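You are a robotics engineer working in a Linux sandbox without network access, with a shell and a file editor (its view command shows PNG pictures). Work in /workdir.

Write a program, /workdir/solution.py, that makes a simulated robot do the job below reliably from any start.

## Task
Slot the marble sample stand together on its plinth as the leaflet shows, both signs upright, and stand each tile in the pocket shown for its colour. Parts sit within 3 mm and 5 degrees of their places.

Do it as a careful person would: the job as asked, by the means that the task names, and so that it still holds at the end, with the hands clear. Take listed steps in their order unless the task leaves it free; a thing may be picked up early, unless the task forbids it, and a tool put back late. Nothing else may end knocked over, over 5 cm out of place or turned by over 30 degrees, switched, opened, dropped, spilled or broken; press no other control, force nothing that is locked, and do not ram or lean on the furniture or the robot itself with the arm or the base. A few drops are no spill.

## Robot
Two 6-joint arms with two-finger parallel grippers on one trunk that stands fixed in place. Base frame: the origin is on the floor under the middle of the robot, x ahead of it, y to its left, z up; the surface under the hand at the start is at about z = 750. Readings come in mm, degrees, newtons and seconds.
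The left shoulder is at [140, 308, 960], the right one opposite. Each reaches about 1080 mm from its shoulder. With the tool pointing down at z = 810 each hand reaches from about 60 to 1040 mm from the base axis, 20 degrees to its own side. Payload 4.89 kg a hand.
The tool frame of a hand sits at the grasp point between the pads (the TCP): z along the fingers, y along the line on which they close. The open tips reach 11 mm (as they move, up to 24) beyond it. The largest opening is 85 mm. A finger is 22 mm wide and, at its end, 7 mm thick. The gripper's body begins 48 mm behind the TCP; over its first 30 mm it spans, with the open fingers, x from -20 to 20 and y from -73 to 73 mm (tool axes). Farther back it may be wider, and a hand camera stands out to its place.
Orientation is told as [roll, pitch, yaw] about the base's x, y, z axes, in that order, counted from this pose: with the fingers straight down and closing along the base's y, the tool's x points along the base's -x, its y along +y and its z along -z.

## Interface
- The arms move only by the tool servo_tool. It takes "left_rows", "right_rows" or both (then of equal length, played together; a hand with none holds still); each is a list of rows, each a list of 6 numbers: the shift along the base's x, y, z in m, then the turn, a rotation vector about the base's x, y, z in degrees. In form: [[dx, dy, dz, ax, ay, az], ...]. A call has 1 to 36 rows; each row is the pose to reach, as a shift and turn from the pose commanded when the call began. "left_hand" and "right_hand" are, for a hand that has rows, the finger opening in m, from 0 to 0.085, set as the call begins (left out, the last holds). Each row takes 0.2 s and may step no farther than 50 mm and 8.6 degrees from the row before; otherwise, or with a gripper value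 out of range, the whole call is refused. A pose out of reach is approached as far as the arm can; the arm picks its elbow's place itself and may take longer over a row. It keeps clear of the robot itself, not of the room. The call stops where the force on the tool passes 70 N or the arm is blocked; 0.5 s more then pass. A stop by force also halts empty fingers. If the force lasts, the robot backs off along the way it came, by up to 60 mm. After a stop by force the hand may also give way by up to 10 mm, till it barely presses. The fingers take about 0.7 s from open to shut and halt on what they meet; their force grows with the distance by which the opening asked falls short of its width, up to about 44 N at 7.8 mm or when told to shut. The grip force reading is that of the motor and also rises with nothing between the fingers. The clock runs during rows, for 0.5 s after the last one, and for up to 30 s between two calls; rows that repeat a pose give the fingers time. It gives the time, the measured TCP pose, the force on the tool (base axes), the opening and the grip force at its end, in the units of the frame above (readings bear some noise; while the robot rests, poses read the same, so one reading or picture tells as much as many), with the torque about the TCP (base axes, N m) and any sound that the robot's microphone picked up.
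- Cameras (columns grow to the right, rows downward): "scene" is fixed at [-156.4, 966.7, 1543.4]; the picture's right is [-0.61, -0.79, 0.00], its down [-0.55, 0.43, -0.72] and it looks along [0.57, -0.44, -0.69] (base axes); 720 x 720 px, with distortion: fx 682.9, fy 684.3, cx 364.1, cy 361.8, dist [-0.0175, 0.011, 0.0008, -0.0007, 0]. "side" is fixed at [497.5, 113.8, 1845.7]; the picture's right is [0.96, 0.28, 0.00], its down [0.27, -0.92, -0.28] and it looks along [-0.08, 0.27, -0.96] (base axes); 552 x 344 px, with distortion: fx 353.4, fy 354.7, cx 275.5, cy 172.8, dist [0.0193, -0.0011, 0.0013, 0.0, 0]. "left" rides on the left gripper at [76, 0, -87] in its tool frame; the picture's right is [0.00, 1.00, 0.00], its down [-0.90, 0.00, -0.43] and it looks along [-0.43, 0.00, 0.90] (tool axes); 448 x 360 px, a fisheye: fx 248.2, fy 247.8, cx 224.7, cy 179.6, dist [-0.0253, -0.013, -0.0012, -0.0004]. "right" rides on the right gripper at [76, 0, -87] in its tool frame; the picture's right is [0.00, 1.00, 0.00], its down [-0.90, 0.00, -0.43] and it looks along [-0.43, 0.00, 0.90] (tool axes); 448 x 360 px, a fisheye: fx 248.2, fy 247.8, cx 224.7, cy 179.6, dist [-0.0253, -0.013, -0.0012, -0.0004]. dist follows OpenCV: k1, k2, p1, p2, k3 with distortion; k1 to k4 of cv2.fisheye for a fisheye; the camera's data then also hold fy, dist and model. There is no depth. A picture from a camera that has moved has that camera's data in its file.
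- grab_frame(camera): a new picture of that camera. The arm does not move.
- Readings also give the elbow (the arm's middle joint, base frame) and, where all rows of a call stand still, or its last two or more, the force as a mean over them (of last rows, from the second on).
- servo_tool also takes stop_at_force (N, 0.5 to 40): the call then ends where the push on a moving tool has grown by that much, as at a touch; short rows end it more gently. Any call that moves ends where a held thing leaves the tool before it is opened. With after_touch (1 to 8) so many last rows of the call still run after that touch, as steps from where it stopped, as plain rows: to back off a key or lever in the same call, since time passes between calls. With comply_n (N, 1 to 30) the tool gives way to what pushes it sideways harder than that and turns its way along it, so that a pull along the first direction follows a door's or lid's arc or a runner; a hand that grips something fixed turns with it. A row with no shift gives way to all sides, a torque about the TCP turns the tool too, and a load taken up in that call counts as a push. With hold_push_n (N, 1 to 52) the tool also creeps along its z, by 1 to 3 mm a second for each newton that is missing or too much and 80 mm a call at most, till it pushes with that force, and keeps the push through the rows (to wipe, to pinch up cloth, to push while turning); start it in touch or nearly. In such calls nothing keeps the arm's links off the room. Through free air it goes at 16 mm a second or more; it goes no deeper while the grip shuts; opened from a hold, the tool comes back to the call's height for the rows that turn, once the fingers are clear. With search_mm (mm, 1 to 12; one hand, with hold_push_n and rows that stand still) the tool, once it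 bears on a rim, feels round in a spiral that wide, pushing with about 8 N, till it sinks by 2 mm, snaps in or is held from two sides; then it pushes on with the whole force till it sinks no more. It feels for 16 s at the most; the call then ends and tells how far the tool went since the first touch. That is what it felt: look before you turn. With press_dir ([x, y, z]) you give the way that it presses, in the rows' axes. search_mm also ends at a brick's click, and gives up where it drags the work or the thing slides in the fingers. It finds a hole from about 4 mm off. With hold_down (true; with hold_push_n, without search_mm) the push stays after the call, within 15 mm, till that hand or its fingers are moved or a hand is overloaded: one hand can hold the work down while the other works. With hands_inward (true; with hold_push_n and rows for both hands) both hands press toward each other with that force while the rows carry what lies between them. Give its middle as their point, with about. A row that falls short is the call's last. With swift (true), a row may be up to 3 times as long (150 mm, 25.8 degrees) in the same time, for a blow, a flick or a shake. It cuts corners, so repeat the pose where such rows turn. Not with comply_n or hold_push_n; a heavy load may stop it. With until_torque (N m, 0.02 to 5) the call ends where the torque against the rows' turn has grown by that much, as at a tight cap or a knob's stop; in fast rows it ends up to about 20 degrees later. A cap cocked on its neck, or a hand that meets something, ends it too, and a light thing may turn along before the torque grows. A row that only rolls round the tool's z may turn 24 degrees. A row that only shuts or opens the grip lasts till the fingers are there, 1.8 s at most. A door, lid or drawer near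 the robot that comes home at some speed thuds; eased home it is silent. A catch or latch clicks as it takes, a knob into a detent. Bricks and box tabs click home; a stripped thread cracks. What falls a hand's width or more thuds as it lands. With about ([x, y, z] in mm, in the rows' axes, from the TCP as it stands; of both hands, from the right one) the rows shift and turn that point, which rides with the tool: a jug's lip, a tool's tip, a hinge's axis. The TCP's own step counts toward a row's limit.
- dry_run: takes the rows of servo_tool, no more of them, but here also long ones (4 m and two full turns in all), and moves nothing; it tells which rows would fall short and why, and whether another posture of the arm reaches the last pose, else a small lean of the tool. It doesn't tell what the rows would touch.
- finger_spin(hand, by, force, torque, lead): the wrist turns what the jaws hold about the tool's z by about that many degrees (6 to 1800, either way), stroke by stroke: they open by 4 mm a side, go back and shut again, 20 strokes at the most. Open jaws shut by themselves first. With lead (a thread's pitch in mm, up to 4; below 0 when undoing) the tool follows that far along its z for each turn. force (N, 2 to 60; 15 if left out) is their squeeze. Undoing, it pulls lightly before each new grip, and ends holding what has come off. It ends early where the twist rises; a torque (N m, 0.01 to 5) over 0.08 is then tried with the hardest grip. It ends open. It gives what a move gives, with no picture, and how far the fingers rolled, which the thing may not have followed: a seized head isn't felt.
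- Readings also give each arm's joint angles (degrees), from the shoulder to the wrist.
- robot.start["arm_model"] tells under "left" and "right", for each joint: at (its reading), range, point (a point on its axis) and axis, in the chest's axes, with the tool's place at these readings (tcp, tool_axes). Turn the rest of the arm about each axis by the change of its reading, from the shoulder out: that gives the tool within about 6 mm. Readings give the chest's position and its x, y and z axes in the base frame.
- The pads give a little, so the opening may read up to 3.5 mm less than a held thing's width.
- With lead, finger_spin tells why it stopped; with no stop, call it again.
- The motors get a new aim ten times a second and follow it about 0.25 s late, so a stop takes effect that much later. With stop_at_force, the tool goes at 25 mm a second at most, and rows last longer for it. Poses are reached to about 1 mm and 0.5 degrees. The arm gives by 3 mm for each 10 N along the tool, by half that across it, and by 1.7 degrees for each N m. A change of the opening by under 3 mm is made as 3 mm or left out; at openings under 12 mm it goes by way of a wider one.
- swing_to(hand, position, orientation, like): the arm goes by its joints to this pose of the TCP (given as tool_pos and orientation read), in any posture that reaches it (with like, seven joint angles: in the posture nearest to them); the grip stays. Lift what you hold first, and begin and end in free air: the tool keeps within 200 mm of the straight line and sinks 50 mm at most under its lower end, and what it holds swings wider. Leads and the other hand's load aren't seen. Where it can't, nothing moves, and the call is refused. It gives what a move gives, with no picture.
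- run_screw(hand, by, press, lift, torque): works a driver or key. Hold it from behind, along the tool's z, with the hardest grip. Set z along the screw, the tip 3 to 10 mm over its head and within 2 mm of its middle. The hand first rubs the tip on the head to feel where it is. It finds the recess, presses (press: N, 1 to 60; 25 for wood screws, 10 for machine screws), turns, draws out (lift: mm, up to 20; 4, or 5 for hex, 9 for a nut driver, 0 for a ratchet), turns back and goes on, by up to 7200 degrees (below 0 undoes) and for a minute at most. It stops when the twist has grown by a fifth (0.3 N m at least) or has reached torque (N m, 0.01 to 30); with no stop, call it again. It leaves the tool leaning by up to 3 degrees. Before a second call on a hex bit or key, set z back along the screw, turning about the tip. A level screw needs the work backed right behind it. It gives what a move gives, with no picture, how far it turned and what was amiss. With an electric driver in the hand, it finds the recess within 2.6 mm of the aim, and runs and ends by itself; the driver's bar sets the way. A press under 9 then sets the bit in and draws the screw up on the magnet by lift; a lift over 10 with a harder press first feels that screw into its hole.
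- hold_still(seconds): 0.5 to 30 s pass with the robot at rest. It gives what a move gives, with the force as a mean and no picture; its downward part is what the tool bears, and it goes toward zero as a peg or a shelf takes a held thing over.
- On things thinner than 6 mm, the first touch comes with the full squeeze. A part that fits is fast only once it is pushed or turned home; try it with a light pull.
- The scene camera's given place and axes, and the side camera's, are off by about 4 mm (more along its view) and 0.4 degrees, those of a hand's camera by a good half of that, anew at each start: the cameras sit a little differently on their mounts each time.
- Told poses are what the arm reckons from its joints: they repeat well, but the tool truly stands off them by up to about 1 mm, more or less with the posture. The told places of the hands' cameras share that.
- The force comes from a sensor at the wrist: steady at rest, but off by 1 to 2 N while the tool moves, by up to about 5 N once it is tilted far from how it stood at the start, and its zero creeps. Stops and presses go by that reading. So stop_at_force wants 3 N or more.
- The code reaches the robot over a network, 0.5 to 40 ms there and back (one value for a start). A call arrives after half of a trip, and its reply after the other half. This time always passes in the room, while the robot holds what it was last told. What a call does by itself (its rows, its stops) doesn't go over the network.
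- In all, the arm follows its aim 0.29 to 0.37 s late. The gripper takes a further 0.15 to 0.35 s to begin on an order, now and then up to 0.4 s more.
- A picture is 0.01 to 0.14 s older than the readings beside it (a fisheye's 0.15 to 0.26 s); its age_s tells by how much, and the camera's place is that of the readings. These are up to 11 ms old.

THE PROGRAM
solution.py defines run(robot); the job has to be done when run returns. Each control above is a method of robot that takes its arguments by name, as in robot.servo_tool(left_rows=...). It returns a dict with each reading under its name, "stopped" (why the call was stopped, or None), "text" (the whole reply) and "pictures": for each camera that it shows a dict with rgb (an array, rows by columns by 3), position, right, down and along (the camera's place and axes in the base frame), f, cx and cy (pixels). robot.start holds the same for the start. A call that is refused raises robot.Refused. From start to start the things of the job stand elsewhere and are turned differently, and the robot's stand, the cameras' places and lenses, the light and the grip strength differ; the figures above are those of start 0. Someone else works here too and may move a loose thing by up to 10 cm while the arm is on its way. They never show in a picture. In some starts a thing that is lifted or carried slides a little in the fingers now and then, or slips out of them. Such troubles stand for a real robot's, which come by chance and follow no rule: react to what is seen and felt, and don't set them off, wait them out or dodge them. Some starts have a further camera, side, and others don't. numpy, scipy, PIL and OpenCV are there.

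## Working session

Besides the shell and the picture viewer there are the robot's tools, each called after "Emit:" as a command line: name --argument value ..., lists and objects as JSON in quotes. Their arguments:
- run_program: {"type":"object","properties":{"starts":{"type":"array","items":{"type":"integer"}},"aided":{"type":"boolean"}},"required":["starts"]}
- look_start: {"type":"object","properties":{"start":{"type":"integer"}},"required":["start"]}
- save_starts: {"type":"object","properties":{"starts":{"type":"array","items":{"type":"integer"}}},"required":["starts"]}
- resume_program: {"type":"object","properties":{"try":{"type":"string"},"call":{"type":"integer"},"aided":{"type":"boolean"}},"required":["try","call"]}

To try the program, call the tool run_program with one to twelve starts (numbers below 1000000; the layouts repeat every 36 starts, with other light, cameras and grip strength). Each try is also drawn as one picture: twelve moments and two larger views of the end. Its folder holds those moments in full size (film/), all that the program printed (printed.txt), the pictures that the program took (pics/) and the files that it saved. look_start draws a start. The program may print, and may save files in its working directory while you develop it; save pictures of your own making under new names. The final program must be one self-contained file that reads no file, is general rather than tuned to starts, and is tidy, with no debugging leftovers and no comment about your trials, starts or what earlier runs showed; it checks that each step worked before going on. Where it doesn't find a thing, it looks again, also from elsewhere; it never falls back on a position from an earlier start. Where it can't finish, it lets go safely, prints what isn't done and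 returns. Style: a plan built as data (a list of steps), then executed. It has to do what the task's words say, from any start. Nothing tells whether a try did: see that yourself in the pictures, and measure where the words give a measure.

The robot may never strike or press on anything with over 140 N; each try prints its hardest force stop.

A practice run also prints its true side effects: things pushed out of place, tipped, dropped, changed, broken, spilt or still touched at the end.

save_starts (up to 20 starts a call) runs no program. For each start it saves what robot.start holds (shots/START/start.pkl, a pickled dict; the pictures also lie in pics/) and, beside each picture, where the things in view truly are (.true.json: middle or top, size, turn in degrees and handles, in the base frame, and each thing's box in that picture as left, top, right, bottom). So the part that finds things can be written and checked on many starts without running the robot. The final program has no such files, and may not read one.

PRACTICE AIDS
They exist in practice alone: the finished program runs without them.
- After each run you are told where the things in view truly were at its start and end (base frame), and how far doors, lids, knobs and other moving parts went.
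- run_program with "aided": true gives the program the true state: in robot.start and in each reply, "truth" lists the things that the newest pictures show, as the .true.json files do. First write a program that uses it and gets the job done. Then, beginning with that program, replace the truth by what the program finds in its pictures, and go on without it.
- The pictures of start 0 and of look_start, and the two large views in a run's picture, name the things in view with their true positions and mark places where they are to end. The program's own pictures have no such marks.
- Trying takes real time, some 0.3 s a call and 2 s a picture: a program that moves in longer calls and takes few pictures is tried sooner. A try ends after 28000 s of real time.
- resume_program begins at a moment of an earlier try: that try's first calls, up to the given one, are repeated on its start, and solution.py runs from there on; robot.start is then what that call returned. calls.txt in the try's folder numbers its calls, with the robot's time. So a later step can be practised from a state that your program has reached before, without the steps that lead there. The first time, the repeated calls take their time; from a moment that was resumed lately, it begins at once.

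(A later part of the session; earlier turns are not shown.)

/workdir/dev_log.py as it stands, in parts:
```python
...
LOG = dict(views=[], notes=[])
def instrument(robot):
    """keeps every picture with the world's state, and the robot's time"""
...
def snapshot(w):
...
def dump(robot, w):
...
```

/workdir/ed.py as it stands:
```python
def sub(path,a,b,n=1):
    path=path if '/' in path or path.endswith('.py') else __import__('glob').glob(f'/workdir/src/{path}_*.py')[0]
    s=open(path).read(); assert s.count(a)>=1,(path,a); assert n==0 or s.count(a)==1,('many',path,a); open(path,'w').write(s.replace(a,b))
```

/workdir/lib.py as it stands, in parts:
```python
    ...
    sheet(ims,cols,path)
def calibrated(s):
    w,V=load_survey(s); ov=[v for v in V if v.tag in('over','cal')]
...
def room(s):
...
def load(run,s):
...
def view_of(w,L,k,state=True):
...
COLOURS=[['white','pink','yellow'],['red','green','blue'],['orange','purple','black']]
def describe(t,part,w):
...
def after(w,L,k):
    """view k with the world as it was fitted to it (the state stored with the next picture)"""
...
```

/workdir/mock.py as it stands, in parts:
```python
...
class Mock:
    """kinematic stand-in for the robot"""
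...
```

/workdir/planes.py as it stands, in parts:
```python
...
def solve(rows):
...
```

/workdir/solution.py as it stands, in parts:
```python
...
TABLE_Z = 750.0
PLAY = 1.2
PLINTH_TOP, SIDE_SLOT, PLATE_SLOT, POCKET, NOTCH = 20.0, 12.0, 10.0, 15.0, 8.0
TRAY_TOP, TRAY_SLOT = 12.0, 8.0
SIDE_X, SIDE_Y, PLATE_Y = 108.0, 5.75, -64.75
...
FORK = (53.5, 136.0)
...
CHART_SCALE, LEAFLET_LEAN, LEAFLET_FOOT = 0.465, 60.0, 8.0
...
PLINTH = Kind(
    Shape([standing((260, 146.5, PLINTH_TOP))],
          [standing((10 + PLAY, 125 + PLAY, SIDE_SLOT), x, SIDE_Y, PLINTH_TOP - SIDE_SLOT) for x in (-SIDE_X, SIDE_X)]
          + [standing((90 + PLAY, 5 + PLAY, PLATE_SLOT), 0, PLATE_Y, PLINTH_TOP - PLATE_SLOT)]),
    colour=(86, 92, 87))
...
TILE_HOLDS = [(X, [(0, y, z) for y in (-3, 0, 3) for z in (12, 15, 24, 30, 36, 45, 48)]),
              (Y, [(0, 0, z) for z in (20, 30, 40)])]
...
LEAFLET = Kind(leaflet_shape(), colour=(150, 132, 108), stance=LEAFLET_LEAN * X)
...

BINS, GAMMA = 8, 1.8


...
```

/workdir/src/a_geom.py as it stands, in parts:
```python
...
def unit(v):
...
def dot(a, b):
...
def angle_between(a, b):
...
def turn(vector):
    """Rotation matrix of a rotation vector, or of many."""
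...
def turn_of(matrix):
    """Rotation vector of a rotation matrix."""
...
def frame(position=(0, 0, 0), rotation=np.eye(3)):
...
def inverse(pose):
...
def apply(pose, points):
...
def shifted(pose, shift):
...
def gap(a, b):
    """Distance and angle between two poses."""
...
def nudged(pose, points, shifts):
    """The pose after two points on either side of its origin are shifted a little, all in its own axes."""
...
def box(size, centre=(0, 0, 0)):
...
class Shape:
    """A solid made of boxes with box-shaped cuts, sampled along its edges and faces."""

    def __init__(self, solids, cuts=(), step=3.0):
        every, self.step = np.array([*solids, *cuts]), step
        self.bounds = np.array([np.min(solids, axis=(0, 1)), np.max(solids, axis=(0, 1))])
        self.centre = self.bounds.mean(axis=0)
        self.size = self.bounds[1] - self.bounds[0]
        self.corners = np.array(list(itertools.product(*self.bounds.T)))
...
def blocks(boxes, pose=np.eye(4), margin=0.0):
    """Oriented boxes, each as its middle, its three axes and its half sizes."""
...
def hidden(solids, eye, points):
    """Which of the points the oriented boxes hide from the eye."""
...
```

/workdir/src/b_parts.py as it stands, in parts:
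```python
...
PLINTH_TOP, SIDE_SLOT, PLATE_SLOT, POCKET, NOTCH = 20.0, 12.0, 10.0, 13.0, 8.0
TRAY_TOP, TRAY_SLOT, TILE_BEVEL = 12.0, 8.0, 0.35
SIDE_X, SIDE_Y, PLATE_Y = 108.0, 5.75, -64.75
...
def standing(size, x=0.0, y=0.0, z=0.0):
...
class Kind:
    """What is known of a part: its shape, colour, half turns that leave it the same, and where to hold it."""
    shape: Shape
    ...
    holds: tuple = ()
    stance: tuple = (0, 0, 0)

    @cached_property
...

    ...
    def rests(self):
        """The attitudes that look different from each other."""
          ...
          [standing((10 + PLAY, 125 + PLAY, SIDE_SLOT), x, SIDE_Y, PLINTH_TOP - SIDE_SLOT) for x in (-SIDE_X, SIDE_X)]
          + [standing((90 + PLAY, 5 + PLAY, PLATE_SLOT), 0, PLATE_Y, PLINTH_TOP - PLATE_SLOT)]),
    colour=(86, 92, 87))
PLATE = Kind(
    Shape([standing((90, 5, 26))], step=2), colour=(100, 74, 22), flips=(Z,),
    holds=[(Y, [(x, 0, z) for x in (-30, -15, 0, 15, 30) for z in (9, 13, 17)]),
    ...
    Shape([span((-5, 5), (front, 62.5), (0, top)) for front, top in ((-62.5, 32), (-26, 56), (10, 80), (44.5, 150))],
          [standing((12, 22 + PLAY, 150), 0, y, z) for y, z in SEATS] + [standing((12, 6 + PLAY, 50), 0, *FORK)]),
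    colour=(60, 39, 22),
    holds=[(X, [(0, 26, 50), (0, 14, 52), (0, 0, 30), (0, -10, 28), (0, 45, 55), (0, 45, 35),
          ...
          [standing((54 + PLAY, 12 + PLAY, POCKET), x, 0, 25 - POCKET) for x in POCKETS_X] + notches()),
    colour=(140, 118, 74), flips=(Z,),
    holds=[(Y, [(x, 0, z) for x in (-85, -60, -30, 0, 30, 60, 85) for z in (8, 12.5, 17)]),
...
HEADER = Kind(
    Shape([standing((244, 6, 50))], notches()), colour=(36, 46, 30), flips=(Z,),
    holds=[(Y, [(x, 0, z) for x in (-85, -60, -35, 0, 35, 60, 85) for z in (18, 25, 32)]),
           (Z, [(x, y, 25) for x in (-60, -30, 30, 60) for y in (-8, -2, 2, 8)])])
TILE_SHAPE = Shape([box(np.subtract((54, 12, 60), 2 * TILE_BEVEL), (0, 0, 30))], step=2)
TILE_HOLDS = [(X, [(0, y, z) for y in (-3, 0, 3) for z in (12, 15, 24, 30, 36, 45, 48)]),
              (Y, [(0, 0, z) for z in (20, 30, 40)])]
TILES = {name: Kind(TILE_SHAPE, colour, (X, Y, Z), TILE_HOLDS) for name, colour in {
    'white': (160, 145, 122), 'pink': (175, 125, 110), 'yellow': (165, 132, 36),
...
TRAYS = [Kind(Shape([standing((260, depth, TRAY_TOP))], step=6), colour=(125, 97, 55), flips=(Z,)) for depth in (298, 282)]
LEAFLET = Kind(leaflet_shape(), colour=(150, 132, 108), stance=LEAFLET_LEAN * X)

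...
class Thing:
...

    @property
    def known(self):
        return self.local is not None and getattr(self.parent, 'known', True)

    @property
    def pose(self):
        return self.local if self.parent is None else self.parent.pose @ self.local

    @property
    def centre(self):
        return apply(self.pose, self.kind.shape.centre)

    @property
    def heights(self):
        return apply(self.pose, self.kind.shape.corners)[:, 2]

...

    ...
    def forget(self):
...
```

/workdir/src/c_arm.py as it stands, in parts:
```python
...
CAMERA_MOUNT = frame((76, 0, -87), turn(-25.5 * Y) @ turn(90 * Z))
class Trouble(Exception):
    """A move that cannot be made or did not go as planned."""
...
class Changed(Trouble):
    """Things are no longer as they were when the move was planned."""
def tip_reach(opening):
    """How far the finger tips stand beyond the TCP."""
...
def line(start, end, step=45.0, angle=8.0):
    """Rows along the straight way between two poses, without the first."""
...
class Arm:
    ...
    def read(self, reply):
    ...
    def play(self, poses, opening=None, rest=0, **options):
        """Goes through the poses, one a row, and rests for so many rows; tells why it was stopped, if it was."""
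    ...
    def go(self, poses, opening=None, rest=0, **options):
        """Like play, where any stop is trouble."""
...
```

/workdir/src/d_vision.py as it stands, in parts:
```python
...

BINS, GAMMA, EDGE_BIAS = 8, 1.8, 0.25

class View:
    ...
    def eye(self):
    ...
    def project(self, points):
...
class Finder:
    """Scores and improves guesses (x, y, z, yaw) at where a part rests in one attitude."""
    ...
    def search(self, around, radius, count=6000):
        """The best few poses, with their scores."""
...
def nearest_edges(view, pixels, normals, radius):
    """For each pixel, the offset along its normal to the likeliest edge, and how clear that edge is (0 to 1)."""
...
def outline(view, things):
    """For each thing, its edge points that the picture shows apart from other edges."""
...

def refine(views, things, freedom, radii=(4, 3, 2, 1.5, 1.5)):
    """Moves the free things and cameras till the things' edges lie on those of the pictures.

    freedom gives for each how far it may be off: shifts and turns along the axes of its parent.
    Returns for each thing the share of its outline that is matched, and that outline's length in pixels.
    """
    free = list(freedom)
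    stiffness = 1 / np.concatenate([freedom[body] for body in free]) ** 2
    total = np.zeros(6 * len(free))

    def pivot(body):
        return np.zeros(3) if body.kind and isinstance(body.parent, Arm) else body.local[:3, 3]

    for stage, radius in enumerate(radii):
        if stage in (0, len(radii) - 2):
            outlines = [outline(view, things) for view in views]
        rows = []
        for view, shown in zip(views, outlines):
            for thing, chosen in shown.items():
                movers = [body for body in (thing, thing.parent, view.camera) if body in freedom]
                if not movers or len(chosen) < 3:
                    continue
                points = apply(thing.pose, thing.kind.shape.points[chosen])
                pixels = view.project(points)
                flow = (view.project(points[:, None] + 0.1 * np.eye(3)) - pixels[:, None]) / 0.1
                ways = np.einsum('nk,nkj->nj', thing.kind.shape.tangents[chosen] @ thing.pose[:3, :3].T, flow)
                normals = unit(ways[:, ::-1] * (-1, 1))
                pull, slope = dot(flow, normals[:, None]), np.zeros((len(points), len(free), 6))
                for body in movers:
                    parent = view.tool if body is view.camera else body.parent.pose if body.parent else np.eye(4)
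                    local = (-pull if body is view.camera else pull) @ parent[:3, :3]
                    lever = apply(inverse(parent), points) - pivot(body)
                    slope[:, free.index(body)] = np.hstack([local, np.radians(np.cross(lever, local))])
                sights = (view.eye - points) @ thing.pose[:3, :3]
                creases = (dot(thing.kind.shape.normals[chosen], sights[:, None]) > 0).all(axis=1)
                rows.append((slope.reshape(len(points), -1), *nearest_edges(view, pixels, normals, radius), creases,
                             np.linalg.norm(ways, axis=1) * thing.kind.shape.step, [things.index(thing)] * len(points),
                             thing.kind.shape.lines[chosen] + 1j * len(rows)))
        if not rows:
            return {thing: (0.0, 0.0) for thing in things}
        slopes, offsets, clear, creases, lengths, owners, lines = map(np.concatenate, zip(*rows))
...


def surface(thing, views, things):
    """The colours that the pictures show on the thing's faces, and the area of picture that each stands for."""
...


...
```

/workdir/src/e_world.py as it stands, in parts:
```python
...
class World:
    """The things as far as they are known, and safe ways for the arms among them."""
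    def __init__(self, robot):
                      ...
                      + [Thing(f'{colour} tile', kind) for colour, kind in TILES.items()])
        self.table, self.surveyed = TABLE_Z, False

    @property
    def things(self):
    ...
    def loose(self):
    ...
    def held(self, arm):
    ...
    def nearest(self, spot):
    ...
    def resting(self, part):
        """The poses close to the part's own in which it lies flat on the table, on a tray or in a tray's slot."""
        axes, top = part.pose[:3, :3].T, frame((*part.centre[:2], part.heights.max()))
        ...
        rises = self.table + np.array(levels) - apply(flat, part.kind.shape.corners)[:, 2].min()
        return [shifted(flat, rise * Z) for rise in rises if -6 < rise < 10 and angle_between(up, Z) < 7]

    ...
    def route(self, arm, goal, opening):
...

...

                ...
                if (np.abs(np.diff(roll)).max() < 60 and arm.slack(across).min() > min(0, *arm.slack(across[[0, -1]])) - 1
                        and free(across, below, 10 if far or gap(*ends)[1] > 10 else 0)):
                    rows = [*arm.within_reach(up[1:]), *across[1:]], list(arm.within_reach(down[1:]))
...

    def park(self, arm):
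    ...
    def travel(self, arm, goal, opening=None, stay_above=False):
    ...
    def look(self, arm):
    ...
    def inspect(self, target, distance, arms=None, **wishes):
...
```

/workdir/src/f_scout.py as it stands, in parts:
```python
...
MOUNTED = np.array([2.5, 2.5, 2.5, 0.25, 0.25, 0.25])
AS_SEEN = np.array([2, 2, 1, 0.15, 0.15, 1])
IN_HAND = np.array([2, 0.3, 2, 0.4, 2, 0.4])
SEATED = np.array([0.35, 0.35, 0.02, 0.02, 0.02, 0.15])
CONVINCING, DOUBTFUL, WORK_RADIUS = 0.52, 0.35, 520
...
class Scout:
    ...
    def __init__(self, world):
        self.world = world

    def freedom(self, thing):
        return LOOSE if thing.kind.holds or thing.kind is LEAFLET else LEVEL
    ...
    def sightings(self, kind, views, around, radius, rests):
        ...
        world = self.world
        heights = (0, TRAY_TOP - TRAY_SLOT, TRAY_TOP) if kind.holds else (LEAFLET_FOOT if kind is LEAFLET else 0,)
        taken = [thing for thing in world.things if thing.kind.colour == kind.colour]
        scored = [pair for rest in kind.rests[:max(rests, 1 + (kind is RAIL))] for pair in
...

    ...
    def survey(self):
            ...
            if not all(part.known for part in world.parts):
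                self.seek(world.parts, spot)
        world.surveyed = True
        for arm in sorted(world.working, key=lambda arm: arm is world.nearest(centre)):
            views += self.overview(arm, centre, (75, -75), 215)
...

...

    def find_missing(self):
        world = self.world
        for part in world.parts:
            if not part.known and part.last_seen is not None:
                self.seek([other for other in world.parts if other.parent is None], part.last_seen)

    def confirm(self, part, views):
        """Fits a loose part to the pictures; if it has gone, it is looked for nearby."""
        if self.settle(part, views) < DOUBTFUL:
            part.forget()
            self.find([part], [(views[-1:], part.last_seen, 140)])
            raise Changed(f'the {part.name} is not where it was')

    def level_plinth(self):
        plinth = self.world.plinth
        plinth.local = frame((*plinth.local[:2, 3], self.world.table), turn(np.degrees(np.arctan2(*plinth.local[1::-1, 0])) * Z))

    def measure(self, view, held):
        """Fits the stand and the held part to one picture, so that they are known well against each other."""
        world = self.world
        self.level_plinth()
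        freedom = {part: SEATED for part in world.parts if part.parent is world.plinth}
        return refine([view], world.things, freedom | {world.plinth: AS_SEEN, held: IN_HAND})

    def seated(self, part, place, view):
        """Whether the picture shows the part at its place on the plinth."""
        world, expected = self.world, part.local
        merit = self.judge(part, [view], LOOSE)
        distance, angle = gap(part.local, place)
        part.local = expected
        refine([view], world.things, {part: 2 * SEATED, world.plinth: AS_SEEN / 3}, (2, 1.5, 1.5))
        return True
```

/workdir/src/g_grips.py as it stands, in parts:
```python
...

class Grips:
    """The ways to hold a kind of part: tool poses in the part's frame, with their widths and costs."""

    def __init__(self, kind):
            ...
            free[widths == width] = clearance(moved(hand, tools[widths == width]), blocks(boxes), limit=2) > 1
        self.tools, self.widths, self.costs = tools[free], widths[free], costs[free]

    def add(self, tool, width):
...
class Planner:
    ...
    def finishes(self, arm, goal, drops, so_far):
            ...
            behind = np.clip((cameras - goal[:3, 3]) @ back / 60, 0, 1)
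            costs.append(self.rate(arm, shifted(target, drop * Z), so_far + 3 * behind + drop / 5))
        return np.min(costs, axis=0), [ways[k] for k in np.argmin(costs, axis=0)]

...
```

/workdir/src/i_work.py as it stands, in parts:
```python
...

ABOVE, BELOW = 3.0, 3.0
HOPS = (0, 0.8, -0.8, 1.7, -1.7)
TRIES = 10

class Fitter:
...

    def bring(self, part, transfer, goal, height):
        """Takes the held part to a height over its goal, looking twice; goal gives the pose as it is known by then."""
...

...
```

```bash
cd /workdir && cp -r src src_ctx4 && python - <<'E'
from ed import sub
s=open('src/d_vision.py').read(); a=s.index('def refine('); b=s.index('def surface(')
new='''def refine(views, things, freedom, radii=(4, 3, 2, 1.5, 1.5)):
    """Moves the free things and cameras till the things' edges lie on those of the pictures.

    freedom gives for each how far it may be off: shifts and turns along the axes of its parent.
    The points of one straight edge err together, so a long edge counts for little more than a short one.
    Returns for each thing the share of its outline that is matched, and that outline's length in pixels.
    """
    free = list(freedom)
    stiffness = 1 / np.concatenate([freedom[body] for body in free]) ** 2
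    total = np.zeros(6 * len(free))

    def pivot(body):
        return np.zeros(3) if body.kind and isinstance(body.parent, Arm) else body.local[:3, 3]

    def compare(view, thing, chosen, movers, radius):
        shape, pose = thing.kind.shape, thing.pose
        points = apply(pose, shape.points[chosen])
        pixels = view.project(points)
        flow = (view.project(points[:, None] + 0.1 * np.eye(3)) - pixels[:, None]) / 0.1
        ways = np.einsum('nk,nkj->nj', shape.tangents[chosen] @ pose[:3, :3].T, flow)
        normals, lengths = unit(ways[:, ::-1] * (-1, 1)), np.linalg.norm(ways, axis=1) * shape.step
        pull, slopes = dot(flow, normals[:, None]), np.zeros((len(points), len(free), 6))
        for body in movers:
            parent = view.tool if body is view.camera else body.parent.pose if body.parent else np.eye(4)
            local = (-pull if body is view.camera else pull) @ parent[:3, :3]
            lever = apply(inverse(parent), points) - pivot(body)
            slopes[:, free.index(body)] = np.hstack([local, np.radians(np.cross(lever, local))])
        creases = (dot(shape.normals[chosen], ((view.eye - points) @ pose[:3, :3])[:, None]) > 0).all(axis=1)
        offsets, clear = nearest_edges(view, pixels, normals, radius)
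        offsets += ~creases * shape.rounding * dot(pull @ pose[:3, :3], shape.normals[chosen].sum(axis=1))
        lines, trust = shape.lines[chosen], clear * np.minimum(lengths / 2, 2)
        trust /= 1 + np.bincount(lines, trust)[lines] * (PIXEL_BIAS ** 2 + SHAPE_BIAS ** 2 * dot(pull, pull))
        return (slopes.reshape(len(points), -1), offsets, clear, trust, creases, lengths,
                1 / (1 + np.bincount(lines, lengths)[lines] / LONG_EDGE), [things.index(thing)] * len(points))

    for stage, radius in enumerate(radii):
        if stage in (0, len(radii) - 2):
            outlines = [outline(view, things) for view in views]
        rows = [compare(view, thing, chosen, movers, radius)
                for view, shown in zip(views, outlines) for thing, chosen in shown.items()
                for movers in [[body for body in (thing, thing.parent, view.camera) if body in freedom]]
                if movers and len(chosen) >= 3]
        if not rows:
            return {thing: (0.0, 0.0) for thing in things}
        slopes, offsets, clear, trust, creases, lengths, shares, owners = map(np.concatenate, zip(*rows))
        step = np.zeros_like(total)
        for _ in range(6):
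            weights = trust / (1 + ((offsets - slopes @ step) / (radius / 4)) ** 2) ** 1.5
            step = np.linalg.solve((slopes.T * weights) @ slopes + np.diag(stiffness),
                                   (slopes.T * weights) @ offsets - stiffness * total)
        total += step
        for body, change in zip(free, step.reshape(-1, 6)):
            body.local = frame(pivot(body) + change[:3], turn(change[3:])) @ frame(-pivot(body)) @ body.local
    matched = lengths * np.minimum(2 * clear, 1) * np.exp(-((offsets - slopes @ step) / 0.8) ** 2)
    lengths = np.where(creases, matched + 0.3 * (lengths - matched), lengths)
    matched, weighed, lengths = (np.bincount(owners, w, len(things)) for w in (shares * matched, shares * lengths, lengths))
    return dict(zip(things, zip(matched / (weighed + 1e-6), lengths)))


'''
open('src/d_vision.py','w').write(s[:a]+new+s[b:])
sub('d','BINS, GAMMA, EDGE_BIAS = 8, 1.8, 0.25','BINS, GAMMA = 8, 1.8\nPIXEL_BIAS, SHAPE_BIAS, LONG_EDGE = 0.2, 0.12, 60.0')
sub('a','''    """A solid made of boxes with box-shaped cuts, sampled along its edges and faces."""

    def __init__(self, solids, cuts=(), step=3.0):
        every, self.step = np.array([*solids, *cuts]), step''','''    """A solid made of boxes with box-shaped cuts, sampled along its edges and faces.

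    Rounded edges draw its outline in by about rounding.
    """

    def __init__(self, solids, cuts=(), step=3.0, rounding=0.05):
        every, self.step, self.rounding = np.array([*solids, *cuts]), step, rounding''')
sub('b','TILE_SHAPE = Shape([box(np.subtract((54, 12, 60), 2 * TILE_BEVEL), (0, 0, 30))], step=2)','TILE_SHAPE = Shape([standing((54, 12, 60))], step=2, rounding=0.38)')
sub('b','TRAY_TOP, TRAY_SLOT, TILE_BEVEL = 12.0, 8.0, 0.35','TRAY_TOP, TRAY_SLOT = 12.0, 8.0')
sub('b','''[standing((12, 6 + PLAY, 50), 0, *FORK)]),''','''[standing((12, 6 + PLAY, 50), 0, *FORK)],
          rounding=0.22),''')
sub('b','''PLINTH_TOP - PLATE_SLOT)]),
    colour=(86''','''PLINTH_TOP - PLATE_SLOT)], rounding=0.12),
    colour=(86''')
E
python _b.py
```

```text
loose plate 1 mean [-0.    0.05 -0.19 -0.07  0.65 -0.22  0.72] sd [0. 0. 0. 0. 0. 0. 0.]
loose side 6 mean [ 0.36 -0.36 -0.23  0.85 -0.02  0.37  0.77] sd [0.49 0.27 0.49 0.23 0.25 0.8  0.05]
loose rail 9 mean [ 0.03 -0.02  0.16  0.04  0.01 -0.05  0.89] sd [0.33 0.35 0.45 0.21 0.23 0.06 0.02]
loose sign 4 mean [-0.06  0.13 -0.03 -0.08 -0.17 -0.04  0.76] sd [0.04 0.11 0.04 0.07 0.13 0.21 0.05]
loose tile 16 mean [-0.07 -0.31 -0.   -0.27  0.04  0.14  0.81] sd [0.37 0.28 0.39 0.42 0.25 0.47 0.09]
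held side 8 mean [-0.06  0.25  0.02 -0.11  0.04 -0.06  0.73] sd [0.17 0.61 0.32 0.23 0.04 0.05 0.07]
held rail 12 mean [-0.02 -0.05 -0.16 -0.01 -0.01 -0.04  0.84] sd [0.28 0.14 0.73 0.04 0.44 0.03 0.03]
held tile 18 mean [ 0.02  0.47  0.95  0.56 -0.01 -0.01  0.68] sd [0.1  1.31 0.67 1.24 0.04 0.03 0.1 ]
```

```bash
cd /workdir && python - <<'E'
from ed import sub
# ---- world
sub('e','''        self.table, self.surveyed = TABLE_Z, False
''','''        self.table = TABLE_Z
''')
sub('e','''    @property
    def working(self):''','''    @property
    def unfitted(self):
        return [part for part in self.parts if part.parent is None]

    @property
    def fitted(self):
        return [part for part in self.parts if part.parent is self.plinth]

    @property
    def surveyed(self):
        return all(part.known for part in self.parts)

    @property
    def working(self):''')
sub('e','''        """The poses close to the part's own in which it lies flat on the table, on a tray or in a tray's slot."""''','''        """The pose close to the part's own in which it rests flat on the table, on a tray or in a tray's slot, if any."""''')
sub('e','''        return [shifted(flat, rise * Z) for rise in rises if -6 < rise < 10 and angle_between(up, Z) < 7]''','''        rise = min(rises, key=abs)
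        return [shifted(flat, rise * Z)] if abs(rise) < 6 and angle_between(up, Z) < 7 else []''')
sub('e','''free(across, below, 10 if far or gap(*ends)[1] > 10 else 0)):''','''free(across, below, (22 if load else 12) if far or gap(*ends)[1] > 10 else 0)):''')
# ---- scout
s=open('src/f_scout.py').read(); a=s.index('    def find_missing(')
s=s[:a]+'''    def find_missing(self):
        for part in self.world.unfitted:
            if not part.known and part.last_seen is not None:
                self.seek(self.world.unfitted, part.last_seen)

    def confirm(self, part, views):
        """Fits a loose part to the pictures, and makes sure from the last one that neither it nor a neighbour has gone."""
        self.settle(part, views)
        near = [other for other in self.world.loose if other.near(part, 30)]
        fits = refine(views[-1:], self.world.things, {other: AS_EXPECTED for other in near}, (1.5, 1.5))
        gone = [other for other in near if fits[other][0] < 0.2 and fits[other][1] > 150]
        if self.judge(part, views[-1:], AS_EXPECTED) < DOUBTFUL:
            gone.append(part)
        for other in set(gone):
            other.forget()
        if gone:
            raise Changed(f'the {gone[-1].name} is not where it was')

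    def fit_stand(self, views, pose):
        """Fits the plinth, from this pose on, and the parts on it to the pictures; tells how well they match."""
        world = self.world
        world.plinth.local = frame((*pose[:2, 3], world.table), turn(np.degrees(np.arctan2(*pose[1::-1, 0])) * Z))
        fits = refine(views, world.things, {world.plinth: AS_SEEN} | {part: SEATED for part in world.fitted})
        supports, lengths = np.transpose([fits[thing] for thing in (world.plinth, *world.fitted)])
        return supports @ lengths / (lengths.sum() + 30)

    def follow_stand(self, view):
        """Fits the stand to the picture; if it does not show there, it is looked for from above."""
        world, plinth = self.world, self.world.plinth
        before, layout = plinth.pose, [part.local for part in world.fitted]

        def merit(views, pose):
            for part, local in zip(world.fitted, layout):
                part.local = local
            return self.fit_stand(views, pose)

        if merit([view], before) > DOUBTFUL:
            return
        views = self.views_of(plinth.centre, 330)
        found = Finder(PLINTH, PLINTH.rests[0], views, [world.table], world.random).search(plinth.centre, 200)
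        guesses = [before @ frame(shift) for shift in grid(6, 1)] + [pose @ turned for _, pose in found
                                                                     for turned in (np.eye(4), frame(rotation=turn(180 * Z)))]
        if merit(views, max(guesses, key=lambda pose: merit(views, pose))) < DOUBTFUL:
            plinth.local = before
        raise Changed('the stand does not show where it was')

    def follow_held(self, view, part):
        """Fits the held part to the picture: as it was gripped, unless it shows clearly that it has slid."""
        gripped, pads = part.local, frame((0, 0, tip_reach(part.parent.holding) - 10))

        def fit(pose, freedom, things, radii):
            part.local = pose
            return refine([view], things, {part: freedom}, radii)[part][0], part.local

        slides = [pads @ frame((x, 0, z), turn(angle * Y)) @ inverse(pads) @ gripped
                  for x, z, angle in itertools.product((-5, 0, 5), (-5, 0, 5, 10), (-7, 0, 7))]
        slid = max((fit(pose, SLID, [part], (7, 4, 2, 1.5)) for pose in slides), key=lambda pair: pair[0])[1]
        (loose, slid), (firm, gripped) = (fit(pose, freedom, self.world.things, (3, 2, 1.5, 1.5))
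                                          for pose, freedom in ((slid, SLID), (gripped, GRIPPED)))
        part.local = slid if loose > firm + 0.08 else gripped
        return max(loose, firm)

    def measure(self, arm):
        """Fits the held part and the stand to one picture, so that they are known well against each other."""
        view = self.world.look(arm)
        self.follow_held(view, self.world.held(arm))
        self.follow_stand(view)

    def check_seat(self, step, part, views):
        """Whether the part shows at its place; if it shows clearly next to it, it is loose. None if neither is sure."""
        world, expected = self.world, part.local
        fits = []
        for rises in [(0, 0)] + [ends for rim in step.rims for ends in ((rim, rim), (0, rim), (rim, 0))]:
            part.local = nudged(expected, step.points, np.outer(rises, Z))
            merit = self.judge(part, views, LOOSE / 2)
            distance, angle = gap(*(pose @ frame(part.kind.shape.centre) for pose in (part.local, step.place)))
            fits.append((merit, distance < 2.5 and angle < 4, part.local))
        merit, seated, local = max(fits, key=lambda fit: fit[0] + 0.06 * fit[1])
        part.local = expected
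        if seated and merit > DOUBTFUL:
            self.fit_stand(views, world.plinth.pose)
            return True
        if merit > CONVINCING:
            part.put(world.plinth.pose @ local)
            return False
        return None

    def seated(self, step, part, view=None):
        """Checks a part that has been let go, from other sides if need be; one that is not seated is loose again."""
        world = self.world
        face = part.pose[:3, part.kind.shape.size.argmin()]
        face = face * np.sign(face @ (part.centre - world.nearest(part.centre).base))
        looks = (world.inspect(part.centre, 220, sight=unit(turn(angle * Z) @ face * 0.7 - Z)) for angle in (0, 180, 60))
        for view in filter(None, itertools.chain([view], looks)):
            self.follow_stand(view)
            verdict = self.check_seat(step, part, [view])
            if verdict is not None:
                return verdict
        part.forget()
        return False
'''
open('src/f_scout.py','w').write(s)
sub('f','''AS_SEEN = np.array([2, 2, 1, 0.15, 0.15, 1])
IN_HAND = np.array([2, 0.3, 2, 0.4, 2, 0.4])
''','''AS_SEEN = np.array([1.5, 1.5, 0.8, 0.15, 0.15, 0.5])
AS_EXPECTED = np.array([0.3, 0.3, 0.1, 0.05, 0.05, 0.2])
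GRIPPED = np.array([0.6, 0.3, 0.6, 0.4, 0.5, 0.4])
SLID = np.array([3, 0.3, 3, 0.4, 3, 0.4])
''')
sub('f','''        heights = (0, TRAY_TOP - TRAY_SLOT, TRAY_TOP) if kind.holds else (LEAFLET_FOOT if kind is LEAFLET else 0,)
''','''        heights = kind.levels if rests == 1 else (0, TRAY_TOP - TRAY_SLOT, TRAY_TOP)
''')
sub('f','''        world.surveyed = True
''','')
sub('f','''                self.seek(world.parts, spot)''','''                self.seek(world.parts, spot)''')
sub('b','''    stance: tuple = (0, 0, 0)
''','''    levels: tuple = (0,)
    stance: tuple = (0, 0, 0)
''')
sub('b','''    """What is known of a part: its shape, colour, half turns that leave it the same, and where to hold it."""''','''    """A part's shape and colour, half turns that leave it the same, where to hold it, and how high it comes in the kit."""''')
sub('b','''colour=(100, 74, 22), flips=(Z,),''','''colour=(100, 74, 22), flips=(Z,), levels=IN_SLOT,''')
sub('b','''    colour=(60, 39, 22),''','''    colour=(60, 39, 22), levels=IN_SLOT,''')
sub('b','''    colour=(140, 118, 74), flips=(Z,),''','''    colour=(140, 118, 74), flips=(Z,), levels=(TRAY_TOP, TRAY_TOP + 3),''')
sub('b','''colour=(36, 46, 30), flips=(Z,),''','''colour=(36, 46, 30), flips=(Z,), levels=IN_SLOT,''')
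sub('b','''(X, Y, Z), TILE_HOLDS) for''','''(X, Y, Z), TILE_HOLDS, IN_SLOT) for''')
sub('b','''colour=(150, 132, 108), stance''','''colour=(150, 132, 108), levels=(LEAFLET_FOOT,), stance''')
sub('b','''TRAY_TOP, TRAY_SLOT = 12.0, 8.0
''','''TRAY_TOP, TRAY_SLOT = 12.0, 8.0
IN_SLOT = (TRAY_TOP - TRAY_SLOT,)
''')
# ---- grips
sub('g','''        self.tools, self.widths, self.costs = tools[free], widths[free], costs[free]
''','''        self.tools, self.widths = tools[free], widths[free]
        self.costs = costs[free] + [1.5 * (not shows_slide(kind.shape, tool)) for tool in self.tools]
''')
sub('g','''class Grips:
''','''def shows_slide(shape, tool):
    """Whether the hand's camera sees an edge of the held part that runs from one finger's side to the other's."""
    camera = tool @ CAMERA_MOUNT
    points = shape.points[np.abs(shape.tangents @ tool[:3, 1]) > 0.9]
    _, down, along = apply(inverse(camera), points).T
    points = points[(down > -0.72 * along) & (down < 0.5 * along)]
    return not hidden(blocks(shape.boxes), camera[:3, 3], points).all()


class Grips:
''')
sub('g','''            costs.append(self.rate(arm, shifted(target, drop * Z), so_far + 3 * behind + drop / 5))''','''            turning = gap(target, self.part.pose)[1] / 180 if self.part.parent else 0
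            costs.append(self.rate(arm, shifted(target, drop * Z), so_far + 3 * behind + drop / 5 + turning))''')
# ---- work
s=open('src/i_work.py').read(); a=s.index('    def bring(')
s=s[:a]+'''    def bring(self, part, goal, height):
        """Takes the held part to a height over its goal, looking twice; goal gives the pose as it is known by then."""
        arm = part.parent
        for high in (True, False):
            planned = goal() @ inverse(part.local)
            self.world.travel(arm, shifted(planned, (height + 2) * Z), stay_above=high)
            self.scout.measure(arm)
            if max(gap(goal() @ inverse(part.local), planned)) > 4:
                raise Changed(f'the {part.name} has slid, or its place has moved')

    def resisted(self, arm, unloaded, points):
        """How far the arm gives at these points under the push that it feels."""
        force, moment = arm.force - unloaded[0], arm.moment - unloaded[1]
        return (0.3 * force[2] + np.cross(np.radians(1.7 * moment), points - arm.pose[:3, 3])[:, 2]).max()

    def insert(self, step, part, drop):
        """Lowers the held part past each rim; where it catches, it is rocked about, then set on a little aside.

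        Gives the height at which it is stuck, or None if it has gone in.
        """
        arm, goal, points = part.parent, self.goal(step), step.points
        shifts, unloaded = np.tile((step.rims[0] + ABOVE) * Z, (2, 1)), (arm.force, arm.moment)

        def tool(shifts):
            return nudged(goal, points, shifts) @ inverse(part.local)

        def pass_gate(rim, depth, ends):
            lowered = np.isin(range(2), ends)[:, None]
            circles = [radius * turn(45 * k * Z) @ X for radius in (1.6, 2.6) for k in range(8)]
            for hop in HOPS:
                over, under = (np.where(lowered, shifts * (1, 1, 0) + height * Z, shifts) + hop * X
                               for height in (rim + ABOVE, max(rim - depth, drop)))
                start = over if hop else np.minimum(over, shifts)
                lift = [tool(over - hop * X), tool(over)] if hop else []
                for rows in (lift + [tool(start)] + line(tool(start), tool(under), 2),
                             [tool(under + lowered * circle) for circle in circles] + [tool(under)]):
                    arm.go(rows, rest=2)
                    if self.resisted(arm, unloaded, apply(goal, points[ends])) < CAUGHT:
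                        shifts[:] = under
                        return True
            return False

        both = np.argsort(np.linalg.norm(apply(part.local, points), axis=1))
        groups = [both] if step.bearings[0][0] is step.bearings[1][0] else [both[:1], both[1:]]
        for rim in step.rims:
            if not all(pass_gate(rim, depth, ends) for depth, ends in [(3, ends) for ends in groups] + [(5.5, both)]):
                arm.go(line(arm.aim, tool(shifts * (1, 1, 0) + (rim + 1) * Z), 2), rest=2)
                return rim
        arm.go(line(arm.aim, tool(shifts * (1, 1, 0) + (drop or -0.5) * Z), 2), rest=2)
        self.resisted(arm, unloaded, apply(goal, points))
        return None

    def let_go(self, part, pose, parent=None):
        arm = part.parent
        try:
            opening = self.roomy_opening(arm, part, arm.aim, arm.holding)
        except Changed:
            opening = opening_for(arm.holding)
        arm.go([], opening)
        part.put(pose, parent)
        arm.go(line(arm.aim, self.clear_of(part, arm.aim, opening), 10), rest=2)
        arm.settle()

    def set_down(self, part, target):
        """Puts the held part on the bare table."""
        arm = part.parent
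        self.bring(part, lambda: target, 8)
        arm.play(line(arm.aim, shifted(target, -3 * Z) @ inverse(part.local), 1), rest=2, stop_at_force=3)
        self.let_go(part, target)

    def put(self, step, part, drop):
        """Puts the held part in its place, and gives whether it is seen to sit there."""
        arm = part.parent
        self.bring(part, lambda: self.goal(step), step.rims[0] + ABOVE + 2)
        stuck = self.insert(step, part, drop)
        self.scout.follow_held(self.world.look(arm), part)
        distance, angle = gap(part.pose, shifted(self.goal(step), (stuck or drop) * Z))
        if stuck == step.rims[0] or distance > 5 or angle > 5:
            arm.go(line(arm.aim, shifted(arm.aim, (step.rims[0] + 12 - (stuck or drop)) * Z), 3))
            raise Trouble(f'{step.label} does not go in')
        face_on = arm.holding > 40
        self.let_go(part, self.goal(step), self.world.plinth)
        step.part = part
        return self.scout.seated(step, part, self.world.look(arm) if face_on else None)

    def recover(self):
        """After trouble, finds out whether the hands still hold their parts."""
        for arm in self.world.working:
            part = self.world.held(arm)
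            if part:
                arm.play([], rest=2)
                if arm.opening < arm.holding - 2:
                    part.forget()

    def fit(self, step):
        for _ in range(TRIES):
            try:
                if step.part and self.scout.seated(step, step.part):
                    return
                step.part = None
                part, transfer = self.choose(step)
                if part.parent is None:
                    self.pick(part, transfer)
                if not transfer.final:
                    self.set_down(part, transfer.target)
                elif self.put(step, part, transfer.drop):
                    return
                else:
                    step.part = None
                    print(f'{step.label} does not sit in its place')
            except Trouble as trouble:
                print(f'{step.label}: {trouble}')
                self.recover()
        step.part = None
        raise Trouble(f'{step.label} could not be fitted')

    def review(self, plan):
        """Looks over the finished stand, and gives the steps whose parts are not seen to sit."""
        world, scout = self.world, self.scout
        back = world.plinth.pose[:3, 1]
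        views = [world.inspect(world.plinth.centre + 60 * Z, 300, sight=unit(turn(angle * Z) @ back * 0.6 - Z))
                 for angle in (-50, 50)]
        views = [view for view in views if view]
        scout.fit_stand(views, world.plinth.pose)
        return [step for step in plan if step.part.parent is not world.plinth or not scout.check_seat(step, step.part, views)]

    def withdraw(self):
        """Sets down what is still held and takes the hands away."""
        world = self.world
        for arm in world.arms:
            part = world.held(arm)
            for spot in Planner(world, part).bare_spots() if part else []:
                try:
                    self.set_down(part, shifted(part.pose, spot - (*part.centre[:2], part.heights.min())))
                    break
                except Trouble:
                    self.recover()
                    if not world.held(arm):
                        break
        for arm in sorted(world.working, key=lambda arm: gap(arm.aim, arm.home)[0]):
            try:
                world.park(arm)
            except Trouble as trouble:
                print(trouble)
'''
open('src/i_work.py','w').write(s)
sub('i','ABOVE, BELOW = 3.0, 3.0','ABOVE, CAUGHT = 3.0, 1.2')
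sub('i','TRIES = 10','TRIES = 12')
E
cat > src/j_run.py <<'E'
def run(robot):
    world = World(robot)
    scout = Scout(world)
    fitter, plan = Fitter(world, scout), []
    try:
        scout.survey()
        plan = make_plan(scout.read_leaflet())
        for step in plan:
            fitter.fit(step)
        for step in fitter.review(plan):
            fitter.fit(step)
    except (Trouble, robot.Refused) as trouble:
        print(trouble)
    fitter.withdraw()
    undone = [step.label for step in plan if step.part is None]
    print('Not done: ' + (', '.join(undone) or 'the whole stand') if undone or not plan else 'The stand is complete.')
E
grep -n "surveyed" -r src *.py | grep -v "^solution\|^_\|^m[0-9]"; cat mock.py _m.py
```

```text
src/e_world.py:34:    def surveyed(self):
src/e_world.py:82:        top = max([self.table + (0 if self.surveyed else 160)] + [part.heights.max() for part in self.loose])
src/e_world.py:135:        fixed = np.vstack([self.obstacles(arm, parked=True), self.slab(self.table + (60 if self.surveyed else 160))])
dev_log.py:21:    return dict(things=[(None if t.local is None else t.local.copy(), None if t.parent is None else t.parent.name) for t in every], surveyed=w.surveyed,
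lib.py:49:    w.surveyed=state['surveyed']
from lib import *
class Mock:
    """kinematic stand-in for the robot"""
    class Refused(Exception): pass
    def __init__(s,n):
        s.start=dict(tr.start(n)); s.start['truth']=tr.truth(n); s.t=0; s.calls=0; s.pics=0
        s.arms={h:Arm(FakeRobot(s.start),h) for h in('left','right')}; s.rep=dict(s.start)
    def servo_tool(s,**k):
        h='left' if 'left_rows' in k else 'right'; a=s.arms[h]; rows=np.array(k[h+'_rows']); assert 1<=len(rows)<=36
        d=np.diff(np.vstack([np.zeros(6),rows]),axis=0)
        assert np.linalg.norm(d[:,:3],axis=1).max()<=.05,d
        R=Rotation.from_rotvec(np.vstack([np.zeros(3),rows[:,3:]]),degrees=True); assert np.degrees((R[1:]*R[:-1].inv()).magnitude()).max()<8.6
        s.worst=max(getattr(s,'worst',0),np.linalg.norm(d[:,3:],axis=1).max())
        P=frame(a.pose[:3,3]+1000*rows[:,:3],turn(rows[:,3:])@a.pose[:3,:3]); assert a.slack(P).min()>-2,a.slack(P)
        a.pose=P[-1]; s.t+=.2*len(rows)+.6; s.calls+=1
        s.rep[h+'_tool_pos']=a.pose[:3,3]; s.rep[h+'_orientation']=Rotation.from_matrix(a.pose[:3,:3]@TOOL_DOWN).as_euler('xyz',degrees=True)
        if h+'_hand' in k: s.rep[h+'_grip_width']=1000*k[h+'_hand']
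        s.rep['stopped']=None; return dict(s.rep)
    def grab_frame(s,camera): s.pics+=1; return s.start
# runs the executor on a kinematic mock, with vision switched off
from mock import *
exec(open('dev_log.py').read()); exec(open('dev_run.py').read())
s=int(sys.argv[1]); w,L=load(9,s); rb=Mock(s); instrument(rb); w.robot=rb
for a in w.arms: a.robot=rb; rb.arms[a.name].pose=a.pose; a.aim=a.pose
S=Scout(w); V=[view_of(w,L,k,False) for k in range(len(L['views']))][:10]
for a in w.arms: a.pose=a.aim
F=room(s); S.find(w.trays,[(V,apply(F,(k*295,-70,0)),100) for k in (-1,1)])
p=w.parts[0]; p.local[2,3]=754
World.look=lambda s,a:None; Scout.confirm=lambda *a:None; Scout.measure=lambda *a:None; Scout.seated=lambda *a:True
f=Fitter(w,S); old=rb.servo_tool
def sv(**k):
    r=old(**k); h='left' if 'left_rows' in k else 'right'
    if h+'_hand' in k and not any(k[h+'_rows'][0]) and len(k[h+'_rows'])==1 and 1000*k[h+'_hand']<f.w: r[h+'_grip_width']=rb.rep[h+'_grip_width']=f.w
    r['time']=rb.t; rb.now=rb.t; return r
rb.servo_tool=sv
def ch(self,r,step): f.w=r[1].width; print(step.label,describe(r[1],r[0],w),round(rb.t),rb.calls)
spy(Fitter,'choose',ch)
for st in make_plan(COLOURS): f.fit(st)
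```

```bash
cd /workdir && python - <<'E'
from ed import sub
sub('lib.py',"    w.surveyed=state['surveyed']\n","")
sub('lib.py',"def calibrated(s):","def calibrated_(s):")
sub('f','''        self.world = world

    def freedom''','''        self.world, self.vouched = world, None

    def freedom''')
sub('f','''        if merit([view], before) > DOUBTFUL:
            return
        views =''','''        if merit([view], before) > DOUBTFUL or self.vouched == len(layout):
            return
        views =''')
sub('f','''            plinth.local = before
        raise Changed('the stand does not show where it was')''','''            plinth.local = before
        if max(gap(plinth.pose, before)) < 3:
            self.vouched = len(layout)
        raise Changed('the stand did not show where it was expected')''')
sub('f','''    def check_seat(self, step, part, views):
        """Whether the part shows at its place; if it shows clearly next to it, it is loose. None if neither is sure."""
        world, expected = self.world, part.local
        fits = []
''','''    def check_seat(self, step, views):
        """Whether the step's part shows at its place; if it shows clearly next to it, it is loose. None if neither is sure."""
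        world, part, expected, fits = self.world, step.part, step.part.local, []
''')
sub('f','''    def seated(self, step, part, view=None):
        """Checks a part that has been let go, from other sides if need be; one that is not seated is loose again."""
        world = self.world
''','''    def seated(self, step, view=None):
        """Checks a part that has been let go, from other sides if need be; one that is not seated is loose again."""
        world, part = self.world, step.part
''')
sub('f','self.check_seat(step, part, [view])','self.check_seat(step, [view])')
s=open('src/i_work.py').read(); a=s.index('    def fit(self'); b=s.index('    def withdraw')
s=s[:a]+'''    def fit(self, step):
        for _ in range(TRIES):
            try:
                view = None
                if step.part not in self.world.fitted:
                    part, transfer = self.choose(step)
                    if part.parent is None:
                        self.pick(part, transfer)
                    if not transfer.final:
                        self.set_down(part, transfer.target)
                        continue
                    self.put(step, part, transfer.drop)
                    if transfer.width > FACE_ON:
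                        view = self.world.look(transfer.arm)
                if self.scout.seated(step, view):
                    return
                print(f'{step.label} does not sit in its place')
            except Trouble as trouble:
                print(f'{step.label}: {trouble}')
                self.recover()
        step.part = None
        raise Trouble(f'{step.label} could not be fitted')

    def review(self, plan):
        """Looks over the finished stand, and gives the steps to check or do again; parts that bear others are left."""
        world, scout = self.world, self.scout
        back = world.plinth.pose[:3, 1]
        views = [world.inspect(world.plinth.centre + 60 * Z, 300, sight=unit(turn(angle * Z) @ back * 0.6 - Z))
                 for angle in (-50, 50)]
        views = [view for view in views if view]
        scout.fit_stand(views, world.plinth.pose)
        bearing = {other for step in plan for other, _ in step.bearings}
        return [step for step in plan if not scout.check_seat(step, views) and step not in bearing]

'''+s[b:]
open('src/i_work.py','w').write(s)
sub('i','''        """Puts the held part in its place, and gives whether it is seen to sit there."""
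''','')
sub('i','''        face_on = arm.holding > 40
        self.let_go(part, self.goal(step), self.world.plinth)
        step.part = part
        return self.scout.seated(step, part, self.world.look(arm) if face_on else None)
''','''        step.part = part
        self.let_go(part, self.goal(step), self.world.plinth)
''')
sub('i','TRIES = 12','TRIES, FACE_ON = 12, 40.0')
sub('j','if step.part is None]','if step.part not in world.fitted]')
sub('dev_log.py'," surveyed=w.surveyed,","")
E
cat > dev_run.py <<'E'
def spy(cls, name, after):
    old = getattr(cls, name)
    def new(self, *a, **k):
        r = old(self, *a, **k); after(self, r, *a, **k); return r
    setattr(cls, name, new)
def f1(v): return '(' + ' '.join(f'{x:.1f}' for x in np.ravel(v)) + ')'
def dp(a, b):
    d = inverse(a) @ b; return f1(d[:3, 3]) + f1(turn_of(d))
def log(*a): LOG['notes'].append(' '.join(map(str, a)))
def true_error(part):
    T = LOG['views'][-1]['truth']
    key = {'brass plate': 'plate', 'header sign': 'header'}.get(part.name, part.name.split()[0])
    T = [t for t in T or [] if key in t['name']]
    if not T or not part.known: return ''
    t = min(T, key=lambda t: np.linalg.norm(part.centre - t['centre']))
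    return 'ERR' + f1((part.centre - t['centre']) @ part.pose[:3, :3]) + f't{t.get("tilt")}'
def watch(robot):
    def stamp(): return f'[{robot.now:.0f}s #{robot.ncalls} v{len(LOG["views"]) - 1}]'
    global print
    import builtins
    def print(*a): builtins.print(stamp(), *a); log('  !!', stamp(), *a)
    oi = World.__init__
    def init(self, r): oi(self, r); LOG['world'] = self
    World.__init__ = init
    def chosen(self, r, step):
        part, t = r
        log(stamp(), step.label, t.arm.name[0], 'final' if t.final else 'STAGE', f'c{t.cost:.1f} w{t.width:.0f} drop{t.drop} tip', f1(apply(t.hold, (0, 0, tip_reach(t.width)))), 'way', f1(t.hold[:3, 2]))
        self.cur = step
    spy(Fitter, 'choose', chosen)
    of = Fitter.fit
    def fit(self, step):
        w = self.world; LOG['steps'].append(dict(call=robot.ncalls, label=step.label, state=snapshot(w), fitted=[w.parts.index(p) for p in LOG['order']]))
        self.cur = step; of(self, step); LOG['order'].append(step.part)
    Fitter.fit = fit
    spy(Scout, 'read_leaflet', lambda self, r: (LOG.update(colours=r), log(stamp(), 'surveyed', [t.name for t in (*self.world.trays, *self.world.parts) if not t.known])))
    spy(Scout, 'seek', lambda self, r, wanted, around: log('  ', stamp(), 'seek', r, [p.name for p in wanted if not p.known]))
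    oj = Scout.judge
    def judge(self, *a): r = oj(self, *a); self.merits = getattr(self, 'merits', [])[-12:] + [r]; return r
    Scout.judge = judge
    oc = Scout.confirm
    def confirm(self, part, views):
        before = part.pose
        try: oc(self, part, views)
        finally:
            if part.known: log('  ', stamp(), f'confirm {self.merits[-1]:.2f}', dp(before, part.pose), f'z{part.heights.min() - 750:.1f} tilt{angle_between(np.abs(part.pose[2, :3]).max() * Z, Z):.1f}', true_error(part))
            else: log('  ', stamp(), f'confirm {self.merits[-1]:.2f} gone')
    Scout.confirm = confirm
    spy(Fitter, 'pick', lambda self, r, part, t: log('  ', stamp(), f'held w{t.arm.opening:.1f} F', f1(t.arm.force)))
    oh = Scout.follow_held
    def follow_held(self, view, part):
        a = part.local; r = oh(self, view, part); d = part.local @ inverse(a)
        log('  ', stamp(), f'in hand {r:.2f}', f1(d[:3, 3]) + f1(turn_of(d)), true_error(part)); return r
    Scout.follow_held = follow_held
    ofs = Scout.fit_stand
    def fit_stand(self, views, pose):
        r = ofs(self, views, pose); log('        ', stamp(), f'stand {r:.2f}', dp(pose, self.world.plinth.pose)); return r
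    Scout.fit_stand = fit_stand
    def res(self, r, arm, unloaded, points):
        part = self.world.held(arm); g = self.goal(self.cur)
        log('     ', stamp(), f'give {r:.1f} F', f1(arm.force - unloaded[0]), 'M', f1(10 * (arm.moment - unloaded[1])), 'at', f1(apply(inverse(g) @ part.pose, self.cur.points) - self.cur.points))
    spy(Fitter, 'resisted', res)
    def checked(self, r, step, views):
        n = 1 + 3 * len(step.rims); part = step.part
        log('  ', stamp(), f'seat {step.label} {r} {self.merits[-n]:.2f}/{max(self.merits[-n:]):.2f}', dp(self.world.plinth.pose @ step.place, part.pose), true_error(part))
    spy(Scout, 'check_seat', checked)
real_run = run
def run(robot):
    instrument(robot); watch(robot); LOG['steps'], LOG['order'] = [], []
    try: real_run(robot)
    except Exception:
        import traceback; print(traceback.format_exc()[-700:])
    finally:
        w = LOG.pop('world'); LOG.pop('order'); dump(robot, w); open('notes.txt', 'w').write('\n'.join(LOG['notes']) + '\n')
E
cat > _m.py <<'E'
# runs the executor on a kinematic mock, with vision switched off
from mock import *
exec(open('dev_log.py').read()); exec(open('dev_run.py').read())
s=int(sys.argv[1]); w,L=load(9,s); rb=Mock(s); instrument(rb); w.robot=rb
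for a in w.arms: a.robot=rb; rb.arms[a.name].pose=a.pose; a.aim=a.pose
S=Scout(w); V=[view_of(w,L,k,False) for k in range(len(L['views']))][:10]
for a in w.arms: a.pose=a.aim
F=room(s); S.find(w.trays,[(V,apply(F,(k*295,-70,0)),100) for k in (-1,1)])
p=w.parts[0]; p.local[2,3]=754
World.look=lambda s,a:V[0]
for n in ('confirm','measure','follow_held','follow_stand','fit_stand'): setattr(Scout,n,lambda *a:None)
Scout.check_seat=lambda *a:True
f=Fitter(w,S); old=rb.servo_tool
def sv(**k):
    r=old(**k); h='left' if 'left_rows' in k else 'right'
    if h+'_hand' in k and not any(k[h+'_rows'][0]) and len(k[h+'_rows'])==1 and 1000*k[h+'_hand']<f.w: r[h+'_grip_width']=rb.rep[h+'_grip_width']=f.w
    r['time']=rb.t; rb.now=rb.t; return r
rb.servo_tool=sv
def ch(self,r,step): f.w=r[1].width; print(step.label,describe(r[1],r[0],w),round(rb.t),rb.calls)
spy(Fitter,'choose',ch)
plan=make_plan(COLOURS)
for st in plan: f.fit(st)
print(f.review(plan)); f.withdraw(); print(rb.t)
E
time python _m.py 17
```

```text
Traceback (most recent call last):
  File "/workdir/_m.py", line 4, in <module>
    s=int(sys.argv[1]); w,L=load(9,s); rb=Mock(s); instrument(rb); w.robot=rb
                            ~~~~^^^^^
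  File "/workdir/lib.py", line 50, in load
    L=pickle.load(open(f'runs/{run:03d}_start{s}/log.pkl','rb')); w=World(FakeRobot(L['start'])); restore(w,L['end']); return w,L
                  ~~~~^^^^^^^^^^^^^^^^^^^^^^^^^^^^^^^^^^^^^^^^^
FileNotFoundError: [Errno 2] No such file or directory: 'runs/009_start17/log.pkl'

real	0m0.473s
user	0m0.382s
sys	0m0.060s
```

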